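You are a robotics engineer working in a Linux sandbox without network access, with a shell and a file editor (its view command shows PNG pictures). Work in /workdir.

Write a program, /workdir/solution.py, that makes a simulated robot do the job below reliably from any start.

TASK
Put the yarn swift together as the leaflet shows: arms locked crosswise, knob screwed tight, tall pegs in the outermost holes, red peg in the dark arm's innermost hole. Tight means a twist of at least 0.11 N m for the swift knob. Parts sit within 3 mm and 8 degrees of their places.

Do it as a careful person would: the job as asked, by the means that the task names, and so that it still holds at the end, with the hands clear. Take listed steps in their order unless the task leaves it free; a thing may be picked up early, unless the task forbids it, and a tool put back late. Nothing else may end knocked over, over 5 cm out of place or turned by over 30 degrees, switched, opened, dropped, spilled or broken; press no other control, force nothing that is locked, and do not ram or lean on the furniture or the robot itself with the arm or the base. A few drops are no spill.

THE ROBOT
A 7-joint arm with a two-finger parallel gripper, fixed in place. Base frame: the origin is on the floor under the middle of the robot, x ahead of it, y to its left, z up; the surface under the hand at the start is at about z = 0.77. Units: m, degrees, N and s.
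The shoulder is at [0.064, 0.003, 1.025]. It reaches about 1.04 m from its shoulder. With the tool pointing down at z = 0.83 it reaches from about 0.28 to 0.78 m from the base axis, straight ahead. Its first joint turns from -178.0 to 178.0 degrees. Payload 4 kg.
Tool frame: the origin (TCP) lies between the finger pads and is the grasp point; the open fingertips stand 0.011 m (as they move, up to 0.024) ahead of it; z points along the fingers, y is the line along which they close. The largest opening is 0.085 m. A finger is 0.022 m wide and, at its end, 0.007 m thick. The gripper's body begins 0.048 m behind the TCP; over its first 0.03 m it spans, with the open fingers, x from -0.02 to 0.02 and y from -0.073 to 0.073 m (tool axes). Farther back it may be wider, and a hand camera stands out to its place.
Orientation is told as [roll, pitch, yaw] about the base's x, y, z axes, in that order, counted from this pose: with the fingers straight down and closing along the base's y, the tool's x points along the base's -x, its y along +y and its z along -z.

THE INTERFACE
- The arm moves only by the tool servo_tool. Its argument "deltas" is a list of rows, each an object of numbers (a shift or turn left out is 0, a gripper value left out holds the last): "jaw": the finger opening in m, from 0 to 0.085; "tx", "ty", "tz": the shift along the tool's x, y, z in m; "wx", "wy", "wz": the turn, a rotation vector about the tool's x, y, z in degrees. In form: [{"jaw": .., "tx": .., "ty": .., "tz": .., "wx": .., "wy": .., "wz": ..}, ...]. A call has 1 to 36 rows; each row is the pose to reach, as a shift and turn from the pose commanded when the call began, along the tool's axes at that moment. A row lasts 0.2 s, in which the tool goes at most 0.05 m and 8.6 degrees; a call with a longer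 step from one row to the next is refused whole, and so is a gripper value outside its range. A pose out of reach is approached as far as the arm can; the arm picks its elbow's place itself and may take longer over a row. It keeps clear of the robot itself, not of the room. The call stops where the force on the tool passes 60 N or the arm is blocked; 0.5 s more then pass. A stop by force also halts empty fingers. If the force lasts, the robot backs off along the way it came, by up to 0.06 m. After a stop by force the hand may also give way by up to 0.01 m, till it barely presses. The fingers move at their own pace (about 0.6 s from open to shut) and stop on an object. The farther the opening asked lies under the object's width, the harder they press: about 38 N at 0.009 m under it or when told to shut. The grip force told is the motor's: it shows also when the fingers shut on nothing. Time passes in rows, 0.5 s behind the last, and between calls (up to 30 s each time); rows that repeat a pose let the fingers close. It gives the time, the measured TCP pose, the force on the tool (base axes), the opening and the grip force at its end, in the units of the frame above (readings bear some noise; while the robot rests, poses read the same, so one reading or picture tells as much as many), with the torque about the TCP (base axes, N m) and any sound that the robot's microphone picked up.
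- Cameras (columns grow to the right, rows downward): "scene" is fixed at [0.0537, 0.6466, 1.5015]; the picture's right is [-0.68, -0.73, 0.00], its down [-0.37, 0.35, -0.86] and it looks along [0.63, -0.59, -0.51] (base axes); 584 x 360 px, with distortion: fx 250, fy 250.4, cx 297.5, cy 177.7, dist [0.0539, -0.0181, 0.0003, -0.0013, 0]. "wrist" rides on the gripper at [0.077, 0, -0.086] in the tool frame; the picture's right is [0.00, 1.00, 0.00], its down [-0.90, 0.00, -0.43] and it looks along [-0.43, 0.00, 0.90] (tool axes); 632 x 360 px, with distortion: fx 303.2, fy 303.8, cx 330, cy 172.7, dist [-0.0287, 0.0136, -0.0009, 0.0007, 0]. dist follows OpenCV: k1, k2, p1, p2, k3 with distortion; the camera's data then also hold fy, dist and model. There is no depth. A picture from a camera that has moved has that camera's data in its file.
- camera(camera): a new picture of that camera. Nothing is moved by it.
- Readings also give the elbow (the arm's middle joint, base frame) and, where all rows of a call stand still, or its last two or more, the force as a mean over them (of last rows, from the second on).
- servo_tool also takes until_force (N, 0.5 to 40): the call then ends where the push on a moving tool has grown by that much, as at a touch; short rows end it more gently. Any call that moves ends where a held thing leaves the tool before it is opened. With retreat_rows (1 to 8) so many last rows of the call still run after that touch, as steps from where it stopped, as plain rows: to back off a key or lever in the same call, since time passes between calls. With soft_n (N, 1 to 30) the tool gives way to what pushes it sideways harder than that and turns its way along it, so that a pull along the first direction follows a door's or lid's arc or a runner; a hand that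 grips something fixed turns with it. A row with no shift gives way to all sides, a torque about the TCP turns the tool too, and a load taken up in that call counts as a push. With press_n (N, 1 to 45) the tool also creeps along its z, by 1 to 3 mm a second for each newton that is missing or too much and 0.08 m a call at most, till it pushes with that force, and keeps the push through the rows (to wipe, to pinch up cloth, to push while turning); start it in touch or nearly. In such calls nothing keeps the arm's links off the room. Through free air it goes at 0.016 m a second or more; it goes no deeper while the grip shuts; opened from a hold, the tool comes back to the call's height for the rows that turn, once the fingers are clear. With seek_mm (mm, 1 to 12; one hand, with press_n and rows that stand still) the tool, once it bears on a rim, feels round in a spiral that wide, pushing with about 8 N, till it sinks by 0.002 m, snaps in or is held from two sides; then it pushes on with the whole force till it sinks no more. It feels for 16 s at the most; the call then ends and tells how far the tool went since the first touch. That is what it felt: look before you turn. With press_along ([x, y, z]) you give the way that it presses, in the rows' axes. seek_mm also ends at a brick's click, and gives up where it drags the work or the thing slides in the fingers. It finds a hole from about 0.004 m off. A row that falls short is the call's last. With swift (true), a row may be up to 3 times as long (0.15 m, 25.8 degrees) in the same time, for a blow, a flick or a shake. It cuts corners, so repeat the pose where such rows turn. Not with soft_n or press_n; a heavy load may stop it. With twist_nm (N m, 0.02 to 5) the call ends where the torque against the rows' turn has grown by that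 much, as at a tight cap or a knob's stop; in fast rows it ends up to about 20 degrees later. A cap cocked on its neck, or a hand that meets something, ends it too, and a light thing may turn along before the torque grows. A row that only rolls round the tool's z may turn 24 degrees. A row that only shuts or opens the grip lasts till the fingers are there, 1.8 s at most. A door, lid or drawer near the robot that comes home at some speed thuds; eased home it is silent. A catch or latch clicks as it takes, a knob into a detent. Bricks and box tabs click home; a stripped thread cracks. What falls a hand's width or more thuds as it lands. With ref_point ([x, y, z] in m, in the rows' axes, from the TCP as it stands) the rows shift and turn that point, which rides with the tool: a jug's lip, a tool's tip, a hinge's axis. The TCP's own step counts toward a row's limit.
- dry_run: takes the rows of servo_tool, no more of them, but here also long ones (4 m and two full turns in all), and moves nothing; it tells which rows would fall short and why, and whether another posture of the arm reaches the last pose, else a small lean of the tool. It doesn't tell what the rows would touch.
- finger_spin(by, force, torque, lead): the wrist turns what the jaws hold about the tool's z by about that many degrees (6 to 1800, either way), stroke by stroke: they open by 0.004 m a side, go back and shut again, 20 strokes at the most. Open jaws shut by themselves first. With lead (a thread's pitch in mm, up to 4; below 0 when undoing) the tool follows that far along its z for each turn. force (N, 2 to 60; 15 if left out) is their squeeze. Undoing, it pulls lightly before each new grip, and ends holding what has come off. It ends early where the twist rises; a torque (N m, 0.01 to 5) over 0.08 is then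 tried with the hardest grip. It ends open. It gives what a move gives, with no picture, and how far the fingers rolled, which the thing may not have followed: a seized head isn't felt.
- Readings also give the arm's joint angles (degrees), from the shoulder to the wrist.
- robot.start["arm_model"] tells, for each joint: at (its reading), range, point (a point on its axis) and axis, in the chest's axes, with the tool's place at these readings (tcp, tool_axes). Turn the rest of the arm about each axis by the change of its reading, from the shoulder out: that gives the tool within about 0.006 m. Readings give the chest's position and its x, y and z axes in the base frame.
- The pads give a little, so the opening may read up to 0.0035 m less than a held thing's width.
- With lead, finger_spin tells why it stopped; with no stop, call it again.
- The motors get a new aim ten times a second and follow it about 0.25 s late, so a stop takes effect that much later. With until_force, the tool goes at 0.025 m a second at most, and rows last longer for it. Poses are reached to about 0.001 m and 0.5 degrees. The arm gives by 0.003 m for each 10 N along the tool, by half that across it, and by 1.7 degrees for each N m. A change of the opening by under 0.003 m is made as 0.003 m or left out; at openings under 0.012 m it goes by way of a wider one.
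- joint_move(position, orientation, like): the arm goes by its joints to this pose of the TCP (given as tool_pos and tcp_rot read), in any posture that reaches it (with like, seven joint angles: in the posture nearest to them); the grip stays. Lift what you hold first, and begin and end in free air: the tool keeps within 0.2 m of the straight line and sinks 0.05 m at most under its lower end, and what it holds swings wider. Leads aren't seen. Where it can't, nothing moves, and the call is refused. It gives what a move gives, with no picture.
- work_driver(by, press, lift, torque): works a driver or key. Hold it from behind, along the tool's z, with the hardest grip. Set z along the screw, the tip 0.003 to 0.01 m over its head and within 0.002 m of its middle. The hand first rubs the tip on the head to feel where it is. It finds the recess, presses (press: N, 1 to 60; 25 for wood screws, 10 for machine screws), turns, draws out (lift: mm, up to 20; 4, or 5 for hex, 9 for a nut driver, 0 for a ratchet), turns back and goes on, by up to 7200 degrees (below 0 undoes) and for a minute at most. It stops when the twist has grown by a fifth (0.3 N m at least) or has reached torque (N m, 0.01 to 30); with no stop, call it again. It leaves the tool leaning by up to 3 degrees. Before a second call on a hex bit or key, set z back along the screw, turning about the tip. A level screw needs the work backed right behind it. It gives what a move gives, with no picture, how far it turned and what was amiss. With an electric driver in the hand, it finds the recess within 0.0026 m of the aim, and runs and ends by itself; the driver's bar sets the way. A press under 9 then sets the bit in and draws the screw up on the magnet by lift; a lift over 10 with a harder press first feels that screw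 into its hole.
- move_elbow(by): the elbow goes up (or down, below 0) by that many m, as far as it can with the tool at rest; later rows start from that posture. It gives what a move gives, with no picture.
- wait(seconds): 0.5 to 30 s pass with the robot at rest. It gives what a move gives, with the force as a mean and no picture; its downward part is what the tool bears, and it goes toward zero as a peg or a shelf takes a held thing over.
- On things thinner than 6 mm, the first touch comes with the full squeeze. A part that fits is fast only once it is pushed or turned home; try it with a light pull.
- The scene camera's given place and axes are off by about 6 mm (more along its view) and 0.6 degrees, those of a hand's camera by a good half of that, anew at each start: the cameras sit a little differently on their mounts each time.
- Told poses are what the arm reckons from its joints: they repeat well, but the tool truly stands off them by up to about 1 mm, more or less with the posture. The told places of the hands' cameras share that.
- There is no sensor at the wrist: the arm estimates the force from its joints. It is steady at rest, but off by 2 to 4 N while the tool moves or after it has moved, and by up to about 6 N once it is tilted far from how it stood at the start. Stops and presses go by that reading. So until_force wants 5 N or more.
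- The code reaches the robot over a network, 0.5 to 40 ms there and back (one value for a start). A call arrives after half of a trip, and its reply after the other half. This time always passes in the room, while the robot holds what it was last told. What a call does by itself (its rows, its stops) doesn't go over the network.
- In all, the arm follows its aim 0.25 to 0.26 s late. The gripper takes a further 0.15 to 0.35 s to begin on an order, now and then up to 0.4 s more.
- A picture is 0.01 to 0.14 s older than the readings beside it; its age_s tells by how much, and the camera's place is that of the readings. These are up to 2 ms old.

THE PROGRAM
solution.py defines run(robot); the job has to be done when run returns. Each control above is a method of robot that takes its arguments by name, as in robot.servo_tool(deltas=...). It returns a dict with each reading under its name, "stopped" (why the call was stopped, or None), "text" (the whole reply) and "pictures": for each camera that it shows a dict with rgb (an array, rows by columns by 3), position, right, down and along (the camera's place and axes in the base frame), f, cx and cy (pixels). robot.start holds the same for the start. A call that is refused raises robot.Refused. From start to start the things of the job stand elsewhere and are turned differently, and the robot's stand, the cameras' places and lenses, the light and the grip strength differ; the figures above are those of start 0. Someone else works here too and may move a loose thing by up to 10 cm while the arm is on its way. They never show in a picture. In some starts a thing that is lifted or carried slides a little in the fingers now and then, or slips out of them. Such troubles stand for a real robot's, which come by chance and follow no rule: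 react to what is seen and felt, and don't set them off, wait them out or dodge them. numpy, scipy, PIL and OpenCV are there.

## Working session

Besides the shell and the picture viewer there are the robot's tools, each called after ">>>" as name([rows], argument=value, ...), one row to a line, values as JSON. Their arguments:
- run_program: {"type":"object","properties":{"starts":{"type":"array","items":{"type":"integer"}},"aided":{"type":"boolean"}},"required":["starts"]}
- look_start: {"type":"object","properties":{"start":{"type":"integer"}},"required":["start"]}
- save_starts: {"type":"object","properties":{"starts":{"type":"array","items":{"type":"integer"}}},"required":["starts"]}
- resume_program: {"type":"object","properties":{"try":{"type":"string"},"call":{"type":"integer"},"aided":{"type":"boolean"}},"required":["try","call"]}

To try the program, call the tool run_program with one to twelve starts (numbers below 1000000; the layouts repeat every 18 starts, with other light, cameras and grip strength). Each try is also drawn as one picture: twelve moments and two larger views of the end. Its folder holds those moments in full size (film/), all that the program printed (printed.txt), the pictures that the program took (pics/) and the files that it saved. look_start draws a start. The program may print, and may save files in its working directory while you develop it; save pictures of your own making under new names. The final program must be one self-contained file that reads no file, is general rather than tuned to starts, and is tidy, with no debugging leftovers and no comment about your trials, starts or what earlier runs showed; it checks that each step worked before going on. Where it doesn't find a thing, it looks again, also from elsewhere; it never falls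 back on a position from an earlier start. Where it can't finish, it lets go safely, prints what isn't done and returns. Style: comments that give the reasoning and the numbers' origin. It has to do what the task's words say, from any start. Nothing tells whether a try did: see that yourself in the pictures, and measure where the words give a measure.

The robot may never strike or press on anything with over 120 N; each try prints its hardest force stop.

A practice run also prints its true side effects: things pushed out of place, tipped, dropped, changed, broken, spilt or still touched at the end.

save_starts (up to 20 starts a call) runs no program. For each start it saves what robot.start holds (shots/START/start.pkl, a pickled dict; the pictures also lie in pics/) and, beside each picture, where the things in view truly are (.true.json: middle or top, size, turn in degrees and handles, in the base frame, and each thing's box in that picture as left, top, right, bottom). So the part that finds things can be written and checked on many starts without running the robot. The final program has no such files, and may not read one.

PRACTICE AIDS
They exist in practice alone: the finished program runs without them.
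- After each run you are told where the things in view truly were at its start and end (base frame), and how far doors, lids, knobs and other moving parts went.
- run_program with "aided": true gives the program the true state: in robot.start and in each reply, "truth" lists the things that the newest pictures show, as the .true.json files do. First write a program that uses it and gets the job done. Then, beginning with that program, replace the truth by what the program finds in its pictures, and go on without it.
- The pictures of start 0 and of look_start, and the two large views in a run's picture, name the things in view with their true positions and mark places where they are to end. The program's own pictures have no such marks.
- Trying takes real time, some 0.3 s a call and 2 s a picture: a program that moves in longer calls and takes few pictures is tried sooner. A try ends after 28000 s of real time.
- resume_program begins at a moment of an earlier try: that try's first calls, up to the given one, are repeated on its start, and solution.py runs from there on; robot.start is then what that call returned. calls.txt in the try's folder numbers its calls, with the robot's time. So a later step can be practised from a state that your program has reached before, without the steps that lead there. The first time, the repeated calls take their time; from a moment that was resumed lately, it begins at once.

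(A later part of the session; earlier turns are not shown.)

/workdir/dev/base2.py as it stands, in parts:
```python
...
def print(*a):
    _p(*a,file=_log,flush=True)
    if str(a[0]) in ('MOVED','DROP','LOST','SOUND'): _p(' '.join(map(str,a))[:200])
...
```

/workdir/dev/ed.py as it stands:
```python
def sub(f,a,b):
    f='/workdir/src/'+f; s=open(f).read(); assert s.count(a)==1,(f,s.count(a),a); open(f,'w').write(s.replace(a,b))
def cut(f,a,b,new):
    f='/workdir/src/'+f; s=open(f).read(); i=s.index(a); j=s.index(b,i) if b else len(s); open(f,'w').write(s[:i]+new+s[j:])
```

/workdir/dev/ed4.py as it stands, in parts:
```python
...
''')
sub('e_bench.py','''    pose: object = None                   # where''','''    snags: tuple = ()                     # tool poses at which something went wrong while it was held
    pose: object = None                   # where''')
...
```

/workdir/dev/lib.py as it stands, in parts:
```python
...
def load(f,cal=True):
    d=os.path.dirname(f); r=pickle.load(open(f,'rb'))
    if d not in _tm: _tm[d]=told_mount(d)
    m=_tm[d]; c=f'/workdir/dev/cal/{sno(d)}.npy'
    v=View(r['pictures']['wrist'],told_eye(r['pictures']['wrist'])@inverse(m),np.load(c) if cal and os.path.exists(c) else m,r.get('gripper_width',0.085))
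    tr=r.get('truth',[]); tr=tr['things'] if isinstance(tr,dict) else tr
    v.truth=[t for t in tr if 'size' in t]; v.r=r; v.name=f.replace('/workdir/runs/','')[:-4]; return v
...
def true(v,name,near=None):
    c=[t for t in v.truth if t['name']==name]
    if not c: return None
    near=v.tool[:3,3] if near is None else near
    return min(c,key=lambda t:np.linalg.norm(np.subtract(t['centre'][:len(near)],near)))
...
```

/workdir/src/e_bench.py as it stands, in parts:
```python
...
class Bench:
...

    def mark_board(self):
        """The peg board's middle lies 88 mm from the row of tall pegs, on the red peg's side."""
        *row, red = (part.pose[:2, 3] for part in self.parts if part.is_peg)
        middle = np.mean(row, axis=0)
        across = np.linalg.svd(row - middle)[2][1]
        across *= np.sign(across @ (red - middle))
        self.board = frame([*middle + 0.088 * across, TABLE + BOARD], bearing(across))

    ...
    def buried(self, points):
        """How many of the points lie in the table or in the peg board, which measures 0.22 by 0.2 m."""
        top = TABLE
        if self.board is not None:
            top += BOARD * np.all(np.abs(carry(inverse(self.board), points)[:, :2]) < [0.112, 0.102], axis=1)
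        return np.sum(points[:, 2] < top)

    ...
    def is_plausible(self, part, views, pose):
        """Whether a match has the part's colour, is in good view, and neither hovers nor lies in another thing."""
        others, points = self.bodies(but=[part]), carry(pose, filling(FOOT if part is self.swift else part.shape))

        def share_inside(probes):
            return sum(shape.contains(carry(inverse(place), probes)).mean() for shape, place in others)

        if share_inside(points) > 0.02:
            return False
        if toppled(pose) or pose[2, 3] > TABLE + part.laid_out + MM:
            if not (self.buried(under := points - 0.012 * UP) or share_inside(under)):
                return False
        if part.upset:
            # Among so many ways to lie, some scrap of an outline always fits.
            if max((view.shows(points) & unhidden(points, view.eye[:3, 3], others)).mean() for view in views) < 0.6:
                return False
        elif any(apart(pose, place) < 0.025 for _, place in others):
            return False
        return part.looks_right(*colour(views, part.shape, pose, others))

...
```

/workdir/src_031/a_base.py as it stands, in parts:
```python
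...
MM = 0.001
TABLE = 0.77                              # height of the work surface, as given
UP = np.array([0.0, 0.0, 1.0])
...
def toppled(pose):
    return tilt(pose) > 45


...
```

```bash
cd /workdir; awk '/SETBACK INJECTED drop of the tall/{n++} n>=2' runs/032_start9/log.txt | grep -E "PICK|PUT|SET DOWN|CALL|SETBACK|follow tall|follow foot|cand foot 2" | cut -c1-250; echo; awk '/SETBACK INJECTED drop of the tall/{n++} n>=3' runs/032_start5/log.txt | grep -E "PICK|PUT|SET DOWN|CALL|SETBACK|follow tall" | cut -c1-220
```

```text
[1208.8 c379 p149] SETBACK INJECTED drop of the tall peg
[1636.2 c483 p196] PICK tall peg [0.41, 0.337, 0.796] tilt 0 heading 69
[1659.1 c484 p196] CALL move_elbow None [0.5877, 0.1214, 0.9996] [1.1, 1.6, -0.4] 0.0851 ['out of reach, approached as far as the arm can: row 1']
[1663.5 c486 p197]   follow tall peg 0.54 err [ 0.3 -0.   0.5] tilt 0.3/0 moved 0.8 0.0
[1667.5 c488 p198]   follow tall peg 0.51 err [ 0.  -0.1  0.5] tilt 0.3/0 moved 0.4 0.0
[1670.3 c490 p198] PUT tall peg
[1677.4 c493 p199]   follow foot 0.82 err [ 0.1  0.2 -0.2] tilt 0.0/0 moved 0.0 -0.1
[1679.5 c495 p200]   follow foot 0.82 err [ 0.1  0.2 -0.2] tilt 0.0/0 moved 0.0 -0.0
[1685.1 c500 p202] PICK tall peg [0.342, 0.46, 0.779] tilt 0 heading -69
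[1686.5 c501 p202] CALL move_elbow None [0.2941, -0.1154, 1.0071] [2.2, 1.3, -1.7] 0.0344 ['out of reach, approached as far as the arm can: row 1']
[1694.2 c504 p203]   follow tall peg 0.50 err [-0.3 -0.1  0.5] tilt 0.2/0 moved 0.5 0.0
[1698.2 c506 p204]   follow tall peg 0.40 err [-0.1  0.   0.5] tilt 0.1/0 moved 0.2 0.0
[1701.1 c508 p204] PUT tall peg
[1705.7 c510 p205]   follow foot 0.73 err [ 0.1  0.2 -0.2] tilt 0.0/0 moved 0.0 -0.2
[1708.9 c512 p206]   follow foot 0.71 err [ 0.1  0.2 -0.2] tilt 0.0/0 moved 0.0 0.1
[1715.9 c517 p208] PICK tall peg [0.819, 0.097, 0.816] tilt 116 heading -8
[1721.7 c520 p209] SETBACK the tall peg is no longer where it was
[1721.7 c520 p209]   follow tall peg -0.00 err [ 286.7  -91.3 -106.7] tilt 116.3/0 moved 0.0 0.0
[1825.5 c555 p224] PICK tall peg [0.322, 0.135, 0.778] tilt 90 heading -7
[1863.0 c558 p225]   follow tall peg 0.60 err [ 0.2 -0.1  0.1] tilt 90.0/90 moved 0.7 -0.5
[1864.8 c559 p225] CALL servo_tool stopped in row 3: the force on the tool changed by as much as was asked; the commanded pose now lies on the row's line, as far along as the tool got [0.3948, 0.1297, 0.8647] [5.4, 0.5, -1.3] 0.0336 ["stopped in row 
[1864.8 c559 p225] SETBACK the arm was stopped on its way
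[1934.3 c587 p237] PICK tall peg [0.322, 0.136, 0.778] tilt 90 heading -8
[1965.1 c588 p237] CALL move_elbow None [0.3519, 0.1547, 0.9996] [3.7, -0.1, -0.8] 0.0851 ['out of reach, approached as far as the arm can: row 1']
[1968.8 c590 p238]   follow tall peg 0.41 err [-0.4 -0.3  0.1] tilt 90.0/90 moved 0.5 179.9
[1971.7 c591 p238] CALL servo_tool stopped in row 4: the force on the tool changed by as much as was asked; the commanded pose now lies on the row's line, as far along as the tool got [0.3927, 0.126, 0.831] [3.2, 0.5, -1.2] 0.0336 ["stopped in row 4:
[1971.7 c591 p238] SETBACK the arm was stopped on its way
[1977.5 c594 p238] CALL move_elbow None [0.3923, 0.1244, 0.99] [3.3, -0.5, -2.6] 0.0515 ['out of reach, approached as far as the arm can: row 1']
[2042.1 c620 p250] PICK tall peg [0.575, -0.026, 0.858] tilt 90 heading 152
[2072.9 c621 p250] CALL move_elbow None [0.3517, 0.1544, 0.9997] [2.6, 0.5, -1.7] 0.0851 ['out of reach, approached as far as the arm can: row 1']
[2077.1 c623 p251] SETBACK the tall peg is no longer where it was
[2077.1 c623 p251]   follow tall peg -0.07 err [-106.6   66.4  -36.9] tilt 90.0/0 moved 0.0 0.0
[2080.8 c626 p251] CALL move_elbow None [0.5108, 0.0063, 0.9903] [3.0, -0.7, -1.6] 0.0515 ['out of reach, approached as far as the arm can: row 1']
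[2133.3 c645 p260] PICK tall peg [0.474, 0.111, 0.778] tilt 90 heading 170
[2169.9 c648 p261] SETBACK the tall peg is no longer where it was
[2169.9 c648 p261]   follow tall peg 0.14 err [28.3 -4.8  0.1] tilt 90.0/90 moved 0.0 0.0
[2272.5 c682 p276] PICK tall peg [0.946, 0.003, 0.778] tilt 90 heading 137
[2301.0 c683 p276] CALL move_elbow None [0.5877, 0.1217, 0.9995] [0.4, 0.4, -0.6] 0.0851 ['out of reach, approached as far as the arm can: row 1']
[2305.8 c684 p276] CALL servo_tool stopped in row 20: the force on the tool passed its limit at 76 N (the readings are from after the stop); the commanded pose is now the measured one [0.885, 0.0584, 1.0379] [1.6, -0.2, 2.8] 0.0319 ['stops so far: 1,
[2305.8 c684 p276] SETBACK the arm was stopped on its way

[ 913.8 c318 p120] SETBACK INJECTED drop of the tall peg
[ 915.3 c319 p120] CALL servo_tool None [0.5575, 0.3436, 0.9236] [0.4, 0.6, 1.1] 0.0424 ['heard: thud, thud']
[ 917.1 c320 p120] CALL servo_tool None [0.5571, 0.3433, 0.9905] [-0.4, 0.1, 0.1] 0.0424 ['heard: thud']
[1287.1 c411 p164] PICK tall peg [0.518, 0.46, 0.779] tilt 0 heading -47
[1321.4 c413 p165]   follow tall peg 0.61 err [ 0.1 -0.1  0.5] tilt 0.3/0 moved 0.5 0.0
[1325.5 c415 p166]   follow tall peg 0.68 err [ 0.4 -0.3  0.5] tilt 0.3/0 moved 0.3 -0.0
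[1328.6 c417 p166] PUT tall peg
[1342.6 c427 p170] PICK tall peg [0.739, 0.3, 0.778] tilt 90 heading -0
[1349.3 c430 p171] SETBACK the tall peg is no longer where it was
[1349.3 c430 p171]   follow tall peg -0.02 err [  -5.9  351.9 -116.9] tilt 89.9/0 moved 0.0 0.0
[1563.6 c484 p196] PICK tall peg [0.48, 0.461, 0.778] tilt 90 heading 12
[1597.3 c486 p197] SETBACK the tall peg is no longer where it was
[1597.3 c486 p197]   follow tall peg 0.06 err [  31.6  553.1 -116.9] tilt 89.8/0 moved 0.0 0.0
[1783.8 c535 p219] PICK tall peg [0.481, 0.456, 0.778] tilt 90 heading 6
[1817.6 c537 p220] SETBACK the tall peg is no longer where it was
[1817.6 c537 p220]   follow tall peg 0.02 err [  33.4  541.9 -116.9] tilt 90.0/0 moved 0.0 0.0
[1823.8 c540 p220] CALL move_elbow None [0.5498, 0.4653, 0.9893] [0.4, 0.5, -0.5] 0.0525 ['out of reach, approached as far as the arm can: row 1']
[2001.6 c586 p242] PICK tall peg [0.469, 0.452, 0.804] tilt 90 heading 12
[2035.6 c588 p243] SETBACK the tall peg is no longer where it was
[2035.6 c588 p243]   follow tall peg 0.02 err [ 20.1 545.2 -90.9] tilt 89.9/0 moved 0.0 0.0
[2218.7 c636 p265] PICK tall peg [0.469, 0.452, 0.804] tilt 90 heading 12
[2252.9 c638 p266] SETBACK the tall peg is no longer where it was
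[2252.9 c638 p266]   follow tall peg 0.01 err [ 20.  544.9 -90.9] tilt 89.9/0 moved 0.0 0.0
[2638.1 c731 p310] SETBACK the tall peg is nowhere to be seen
```

View /workdir/runs/032_start9/film.png

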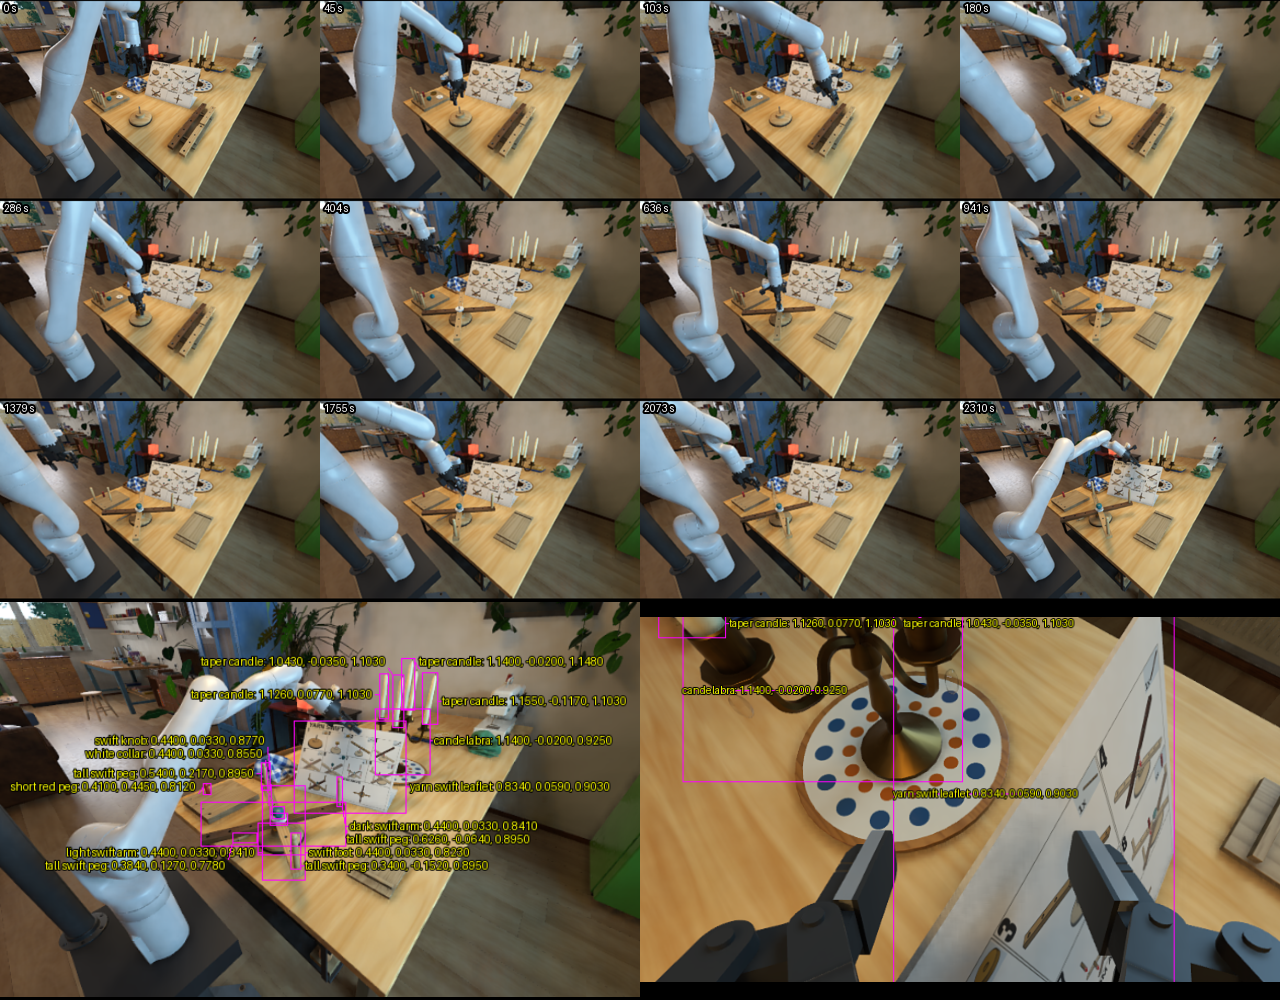

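```bash
cd /workdir/dev; python - <<'E'
import pickle,glob
last=None
for f in sorted(glob.glob('/workdir/runs/032_start5/*_p.pkl')):
    r=pickle.load(open(f,'rb')); tr=r.get('truth',[]); tr=tr['things'] if isinstance(tr,dict) else tr
    b=[(t['centre'],t['yaw']) for t in tr if t['name']=='peg board']
    if b:
        if b!=last: print(f[-9:],r['time'],b,'prev seen',lf if last else '')
        last=b; lf=f[-9:]
E
grep -n -E "p1(0[6-9]|1[0-9]|2[0-2])\]" ../runs/032_start5/log.txt | grep -v "cand\|  at \[0.[345].*1.0," | cut -c1-200
```

```text
002_p.pkl 22.2 [([0.576, 0.4, 0.783], -84.0)] prev seen 
089_p.pkl 699.3 [([0.575, 0.4, 0.783], -84.0)] prev seen 086_p.pkl
109_p.pkl 826.4 [([0.622, 0.406, 0.783], -77.0)] prev seen 106_p.pkl
212:[ 802.6 c277 p106]   follow tall peg 0.56 err [-0.7  1.1 -0.5] tilt 0.1/0 moved 0.5 0.0
213:[ 808.5 c281 p106] SETBACK INJECTED drop of the tall peg
214:[ 811.7 c283 p106] CALL servo_tool None [0.5504, 0.3608, 0.9901] [0.0, 0.3, 0.5] 0.0424 ['heard: thud']
215:[ 819.4 c285 p106]   at [0.502, -0.29, 1.12, 150.0, 22.0, 0.0] [-42, 14, -11, 81, 2, 63, 2]
216:[ 822.9 c287 p107]   at [0.58, 0.0, 1.12, 180.0, 22.0, 0.0] [-19, 14, -25, 82, 9, 63, -7]
217:[ 826.4 c289 p108]   at [0.492, 0.307, 1.12, 212.0, 22.0, 0.0] [10, 18, -38, 80, 17, 65, -17]
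244:[ 866.8 c308 p118] PICK tall peg [0.53, 0.411, 0.779] tilt 0 heading -17
245:[ 898.0 c309 p118] CALL move_elbow None [0.463, 0.3372, 0.9999] [-1.0, 1.2, 0.6] 0.0853 ['out of reach, approached as far as the arm can: row 1']
246:[ 904.0 c311 p118]   at [0.531, 0.409, 0.951, 109.963, -18.087, 0.12] [30, 44, -4, 61, -16, 72, -99]
247:[ 904.0 c312 p119]   follow tall peg 0.57 err [-1.1  1.4  0.5] tilt 0.1/0 moved 1.1 -0.0
248:[ 907.9 c314 p120]   follow tall peg 0.61 err [-0.7  0.7  0.5] tilt 0.1/0 moved 0.9 -0.0
249:[ 913.8 c318 p120] SETBACK INJECTED drop of the tall peg
250:[ 915.3 c319 p120] CALL servo_tool None [0.5575, 0.3436, 0.9236] [0.4, 0.6, 1.1] 0.0424 ['heard: thud, thud']
251:[ 917.1 c320 p120] CALL servo_tool None [0.5571, 0.3433, 0.9905] [-0.4, 0.1, 0.1] 0.0424 ['heard: thud']
252:[ 924.5 c322 p120]   at [0.502, -0.29, 1.12, 150.0, 22.0, 0.0] [-33, 14, 2, 81, -2, 63, 5]
253:[ 928.0 c324 p121]   at [0.58, 0.0, 1.12, 180.0, 22.0, 0.0] [-9, 13, -11, 82, 4, 63, -3]
254:[ 931.6 c326 p122]   at [0.492, 0.307, 1.12, 212.0, 22.0, 0.0] [19, 16, -24, 80, 11, 64, -12]
```

```bash
cd /workdir/dev; python - <<'E'
from ed import *
sub('e_bench.py','''        """Whether a match has the part's colour, is in good view, and neither hovers nor lies in another thing."""
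''','''        """Whether a match has the part's colour, is in good view, and stands where a part can."""
''')
sub('e_bench.py','''        if share_inside(points) > 0.02:
            return False
        if toppled(pose) or pose[2, 3] > TABLE + part.laid_out + MM:
            if not (self.buried(under := points - 0.012 * UP) or share_inside(under)):
                return False
''','''        # It can neither lie in another thing nor hover, and the parts that the leaflet shows are only drawn.
        if share_inside(points) > 0.02 or self.behind_swift(points.mean(axis=0)):
            return False
        if toppled(pose) or pose[2, 3] > TABLE + part.laid_out + MM:
            if not (self.buried(under := points - 0.012 * UP) or share_inside(under)):
                return False
''')
sub('e_bench.py','''    def mark_board(self):''','''    def behind_swift(self, place):
        """Whether the place lies on or behind the leaflet."""
        return np.any((self.backdrop[:, 0] < place[0]) & (np.abs(self.backdrop[:, 1] - place[1]) < 0.01))

    def mark_board(self):''')
E
cd ..; awk 'length>120{print FILENAME": "FNR}' src/*.py; python - <<'E'
import json,glob
# how far behind the foot do real parts lie at the start, and where is the leaflet?
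for s in range(18):
    T=[]
    for f in glob.glob(f'/workdir/shots/{s}/**/*.true.json',recursive=True):
        j=json.load(open(f)); T+=j['things'] if isinstance(j,dict) and 'things' in j else j
    g=lambda n:[t for t in T if isinstance(t,dict) and n in t.get('name','')]
    key='centre' if 'centre' in g('foot')[0] else 'middle'
    f=g('foot')[0][key]
    rel=lambda t:(round(t[key][0]-f[0],2),round(t[key][1]-f[1],2))
    print(s,f[:2],'leaflet',[rel(t) for t in g('leaflet')][:1],'dark',[rel(t) for t in g('dark swift')][:1],'collar',[rel(t) for t in g('collar')][:1])
E
```

```text
0 [0.438, -0.022] leaflet [(0.4, 0.02)] dark [(0.24, -0.29)] collar [(0.09, 0.33)]
1 [0.59, 0.051] leaflet [] dark [(0.09, -0.36)] collar [(0.05, 0.24)]
2 [0.458, 0.096] leaflet [] dark [(0.12, -0.41)] collar [(0.02, 0.2)]
3 [0.551, -0.002] leaflet [] dark [(0.1, -0.28)] collar [(0.03, 0.31)]
4 [0.639, 0.046] leaflet [] dark [(0.01, -0.38)] collar [(-0.0, 0.2)]
5 [0.644, 0.081] leaflet [] dark [(0.08, -0.35)] collar [(-0.01, 0.28)]
6 [0.533, 0.096] leaflet [] dark [(0.07, -0.42)] collar [(0.05, 0.19)]
7 [0.506, 0.003] leaflet [] dark [(0.06, -0.33)] collar [(0.04, 0.29)]
8 [0.494, -0.032] leaflet [(0.35, 0.03)] dark [(0.09, -0.29)] collar [(0.04, 0.31)]
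9 [0.44, 0.033] leaflet [(0.36, 0.03)] dark [(0.17, -0.28)] collar [(0.04, 0.31)]
10 [0.527, -0.016] leaflet [] dark [(0.07, -0.32)] collar [(0.05, 0.3)]
11 [0.642, 0.102] leaflet [] dark [(0.01, -0.36)] collar [(-0.01, 0.25)]
12 [0.49, -0.067] leaflet [] dark [(0.13, -0.32)] collar [(0.05, 0.32)]
13 [0.529, 0.188] leaflet [] dark [(0.1, -0.35)] collar [(0.05, 0.26)]
14 [0.513, 0.058] leaflet [(0.31, -0.06)] dark [(0.01, -0.38)] collar [(0.02, 0.25)]
15 [0.525, 0.098] leaflet [] dark [(0.08, -0.41)] collar [(0.05, 0.2)]
16 [0.503, 0.118] leaflet [] dark [(0.08, -0.36)] collar [(0.03, 0.22)]
17 [0.584, 0.156] leaflet [] dark [(0.06, -0.35)] collar [(0.05, 0.26)]
```

```bash
cd /workdir; ls; wc -l src/*; grep -n "behind_swift" -r src; cat dev/build.sh
```

```text
__pycache__
dev
pics
runs
shots
solution.py
src
src_021
src_025
src_031
start0
   94 src/a_base.py
  151 src/b_shapes.py
  282 src/c_vision.py
  175 src/d_hand.py
  336 src/e_bench.py
  360 src/f_job.py
 1398 total
src/e_bench.py:117:    def behind_swift(self, place):
src/e_bench.py:237:        if share_inside(points) > 0.02 or self.behind_swift(points.mean(axis=0)):
#!/bin/bash
cd /workdir; cat src/[a-z]_*.py > solution.py
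[ "$1" = dev ] && cat dev/hooks.py >> solution.py
[ -n "$2" ] && cat $2 >> solution.py
python -m py_compile solution.py && wc -l solution.py
```

```bash
cd /workdir; cat src/a_base.py src/b_shapes.py
```

```text
"""Puts the yarn swift together in the leaflet's order.

Onto the foot's spindle go the brass disc, the light arm, the dark arm across it, the white collar
and the knob, which is screwed tight. Then the four tall pegs go into the outermost holes, and the
red peg into an innermost hole of the dark arm.

Things are found by fitting their outlines to the hand camera's pictures. A held part and its seat
are measured in one picture, so the errors of the arm and the camera largely cancel. Each step is
checked; one that fails raises Setback, and the work goes on from a fresh look at the table.

Lengths are in m and angles in degrees, unless a comment says otherwise.
"""

import collections
import contextlib
import copy
import dataclasses
import functools
import itertools

import cv2
import numpy as np
from scipy.ndimage import maximum_filter
from scipy.signal import fftconvolve
from scipy.spatial import cKDTree
from scipy.spatial.transform import Rotation

MM = 0.001
TABLE = 0.77                              # height of the work surface, as given
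UP = np.array([0.0, 0.0, 1.0])


# ---------------------------------------------------------------- poses (4 x 4 matrices)

def frame(place=(0, 0, 0), yaw=0.0, pitch=0.0, roll=0.0):
    pose = np.eye(4)
    pose[:3, :3] = Rotation.from_euler("xyz", [roll, pitch, yaw], degrees=True).as_matrix()
    pose[:3, 3] = place
    return pose


def tool_frame(place, yaw, pitch, roll=0.0):
    """The tool's pose from the robot's angles, which count from fingers straight down."""
    return frame(place, yaw, pitch, roll) @ np.diag([-1.0, 1.0, -1.0, 1.0])


def inverse(pose):
    return np.linalg.inv(pose)


def carry(pose, points):
    """Points that are given in the pose's axes, in the axes that the pose is given in."""
    return np.asarray(points) @ pose[:3, :3].T + pose[:3, 3]


def nudged(pose, change):
    """The pose shifted (m) and turned (rad) along and about its own axes."""
    step = np.eye(4)
    step[:3, 3] = change[:3]
    step[:3, :3] = cv2.Rodrigues(np.array(change[3:], float))[0]
    return pose @ step


def raised(pose, by):
    return frame(by * UP) @ pose


def unit(angle):
    """The level unit vector at that bearing."""
    return np.array([np.cos(np.radians(angle)), np.sin(np.radians(angle))])


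def bearing(vector):
    return np.degrees(np.arctan2(vector[1], vector[0]))


def wrap(angle, period=360):
    return (angle + period / 2) % period - period / 2


def tilt(pose):
    """The angle between the pose's z and the vertical."""
    return np.degrees(np.arccos(np.clip(pose[2, 2], -1, 1)))


def toppled(pose):
    return tilt(pose) > 45


def apart(a, b):
    """Level distance between two poses."""
    return np.linalg.norm(a[:2, 3] - b[:2, 3])


# ---------------------------------------------------------------- shapes

def line(a, b, spacing):
    """Points along a straight edge, and its direction at each."""
    run = np.subtract(b, a)
    count = max(1, int(np.linalg.norm(run) / spacing))
    return a + (np.arange(count)[:, None] + 0.5) / count * run, np.tile(run / np.linalg.norm(run), (count, 1))


def ring(x, r, z, a=np.arange(20) * np.pi / 10):
    """Points at the angles a (rad) on a level circle round (x, 0, z), and its direction at each."""
    return np.c_[x + r * np.cos(a), r * np.sin(a), z + 0 * a], np.c_[-np.sin(a), np.cos(a), 0 * a]


class Turned:
    """A body of revolution about z, given by its section as (radius, height) in mm.

    The section runs from the underside outward, up, and inward again. A corner with a third
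    number shows as a line even where it is no silhouette, in views up to that steep (degrees).
    """

    AXIS, SPACING = 2, 1.5 * MM

    def __init__(self, section):
        self.corners = np.array([c[:2] for c in section], float) * MM
        self.creases = np.radians([sum(c[2:]) for c in section])
        self.radius, self.height = self.corners.max(axis=0)
        # The section as a bitmap of 0.2 mm cells, a little shrunk so that it doesn't hide its own skin.
        cells = np.zeros((int(self.height / 2e-4) + 12, int(self.radius / 2e-4) + 12), np.uint8)
        outline = np.round(self.corners / 2e-4 + [0, 4]).astype(np.int32)
        self.cells = cv2.erode(cv2.fillPoly(cells, [outline], 1), np.ones((5, 5), np.uint8)) > 0

    def contains(self, points):
        col = np.minimum(np.hypot(points[..., 0], points[..., 1]) / 2e-4, self.cells.shape[1] - 1)
        row = np.clip(points[..., 2] / 2e-4 + 4.5, 0, self.cells.shape[0] - 1)
        return self.cells[row.astype(int), col.astype(int)]

    def depth(self, lean):
        """How far the lowest point lies under the origin at that tilt."""
        return np.max(self.corners @ unit(lean - 90))

    def lines(self, eye):
        """Points and directions of the creases and of the silhouette as seen from eye."""
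        away, toward = np.hypot(eye[0], eye[1]), np.arctan2(eye[1], eye[0])
        run = np.roll(self.corners, -1, axis=0) - self.corners
        pieces = []
        for k, ((r, h), (dr, dh)) in enumerate(zip(self.corners, run)):
            if r == 0:
                continue
            count = int(np.clip(2 * np.pi * r / self.SPACING, 20, 120))
            a = np.arange(count) * 2 * np.pi / count
            facing = [up * (away * np.cos(a - toward) - r) > out * (eye[2] - h) for out, up in (run[k - 1], run[k])]
            crease = np.arctan2(abs(eye[2] - h), away) <= self.creases[k]
            pieces.append(ring(0, r, h, a[facing[0] | facing[1] if crease else facing[0] ^ facing[1]]))
            if dh > 0 and abs(cone := r + dr / dh * (eye[2] - h)) < away:
                for side in toward + np.arccos(cone / away) * np.array([-1, 1]):
                    out = np.array([np.cos(side), np.sin(side), 0])
                    pieces.append(line(r * out + h * UP, (r + dr) * out + (h + dh) * UP, self.SPACING))
        return [np.vstack(column) for column in zip(*pieces)]


class Bar:
    """An arm of the swift: x runs along it, and the origin lies under its middle."""

    AXIS = 0
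    radius, HALF_WIDTH, height = 230 * MM, 16 * MM, 18 * MM
    HOLES = np.array([-210, -150, -90, 90, 150, 210]) * MM
    HOLE, BORE, NOTCH, BEVEL = 4.1 * MM, 5.5 * MM, 16.3 * MM, 1.5 * MM     # radii, half length, depth

    def __init__(self, notch_up):
        end, half, top = self.radius, self.HALF_WIDTH, self.height
        self.waist = (0, top / 2) if notch_up else (top / 2, top)    # what the notch leaves of the height
        pieces = []
        for side in (-1, 1):
            for z, waist in zip((0, top), self.waist):
                pieces += [line((side * end, -half, z), (side * end, half, z), 2 * MM),
                           line((-self.NOTCH, side * half, waist), (self.NOTCH, side * half, waist), 4 * MM)]
                pieces += [line((side * self.NOTCH, y, z), (side * end, y, z), 4 * MM) for y in (-half, half)]
            if notch_up:
                for x, z in ((self.NOTCH, top / 2), (self.NOTCH, top - self.BEVEL), (self.NOTCH + self.BEVEL, top)):
                    pieces.append(line((side * x, -half, z), (side * x, half, z), 3 * MM))
        pieces += [ring(x, self.HOLE, z) for x in self.HOLES for z in (1 * MM, top - 1 * MM)]
        pieces += [ring(0, self.BORE + self.BEVEL, self.waist[1]), ring(0, self.BORE, self.waist[1] - self.BEVEL),
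                   ring(0, self.BORE, self.waist[0] + self.BEVEL)]
        self.points, self.directions = map(np.vstack, zip(*pieces))

    def contains(self, points):
        x, y, z = np.abs(points[..., 0]), np.abs(points[..., 1]), points[..., 2]
        skin = 0.3 * MM
        low, high = (np.where(x < self.NOTCH + self.BEVEL, w, full) for w, full in zip(self.waist, (0, self.height)))
        solid = (x < self.radius - skin) & (y < self.HALF_WIDTH - skin) & (z > low + skin) & (z < high - skin)
        mouth = skin + np.maximum(z - high + self.BEVEL, 0)
        in_hole = (x > 0.06) & (np.hypot(wrap(x - 0.09, 0.06), y) < self.HOLE + mouth)
        return solid & ~in_hole & (np.hypot(x, y) > self.BORE + mouth)

    def lines(self, eye):
        return self.points, self.directions


class Stack:
    """Several (shape, pose) members that move as one, upright about z."""

    AXIS = 2

    def __init__(self, members):
        self.members = members
        self.radius = max(shape.radius for shape, _ in members)
        self.height = max(pose[2, 3] + shape.height for shape, pose in members)

    def lines(self, eye):
        pieces = [(pose, *shape.lines(carry(inverse(pose), eye))) for shape, pose in self.members]
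        return (np.vstack([carry(pose, points) for pose, points, _ in pieces]),
                np.vstack([directions @ pose[:3, :3].T for pose, _, directions in pieces]))


def solids(bodies):
    """The (shape, pose) bodies with each stack taken apart."""
    return [(member, pose @ place) for shape, pose in bodies
            for member, place in getattr(shape, "members", [(shape, np.eye(4))])]


@functools.cache
def filling(shape):
    """Points about 6 mm apart that fill the shape, for judging clearance."""
    level = np.arange(0, shape.radius, 6 * MM)
    level = np.r_[-level[:0:-1], level]
    heights = np.linspace(MM, shape.height - MM, int(shape.height / (6 * MM)) + 1)
    grid = np.stack(np.meshgrid(level, level, heights), axis=-1).reshape(-1, 3)
    return grid[shape.contains(grid)]


def washer(height):
    return Turned([(5.3, 1), (6.3, 0), (24.8, 0), (25.7, 1), (25.8, height - 1, 90), (24.9, height, 90),
                   (6.3, height, 90), (5.3, height - 1, 90)])


def peg(length):
    return Turned([(0, 0), (2.4, 0), (3.9, 3.5), (3.9, 17), (7.9, 17, 90), (7.9, length - 22), (6.1, length - 16, 20),
                   (8.1, length - 7, 20), (5, length, 90), (0, length)])


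# The parts' measures, taken from close pictures of the hand camera.
FOOT = Turned([(0, 0), (76.1, 0), (76.7, 11), (74, 12, 90), (73.8, 18), (73, 21.3), (60, 26), (34, 28), (27, 42),
               (27.3, 50, 90), (4.9, 50, 90), (4.9, 91.5), (4, 92), (4, 103.5), (3.3, 105.5), (0, 105.5)])
KNOB = Turned([(4, 6), (4, 0, 90), (10.5, 0, 90), (10.5, 6.5), (11.3, 6.5), (17.4, 11.5), (18, 22), (14.8, 29.7, 90),
               (8, 31), (0, 31), (0, 6)])
DISC, COLLAR = washer(12), washer(10)
LIGHT_ARM, DARK_ARM = Bar(notch_up=True), Bar(notch_up=False)
TALL_PEG, RED_PEG = peg(125), peg(65)
```

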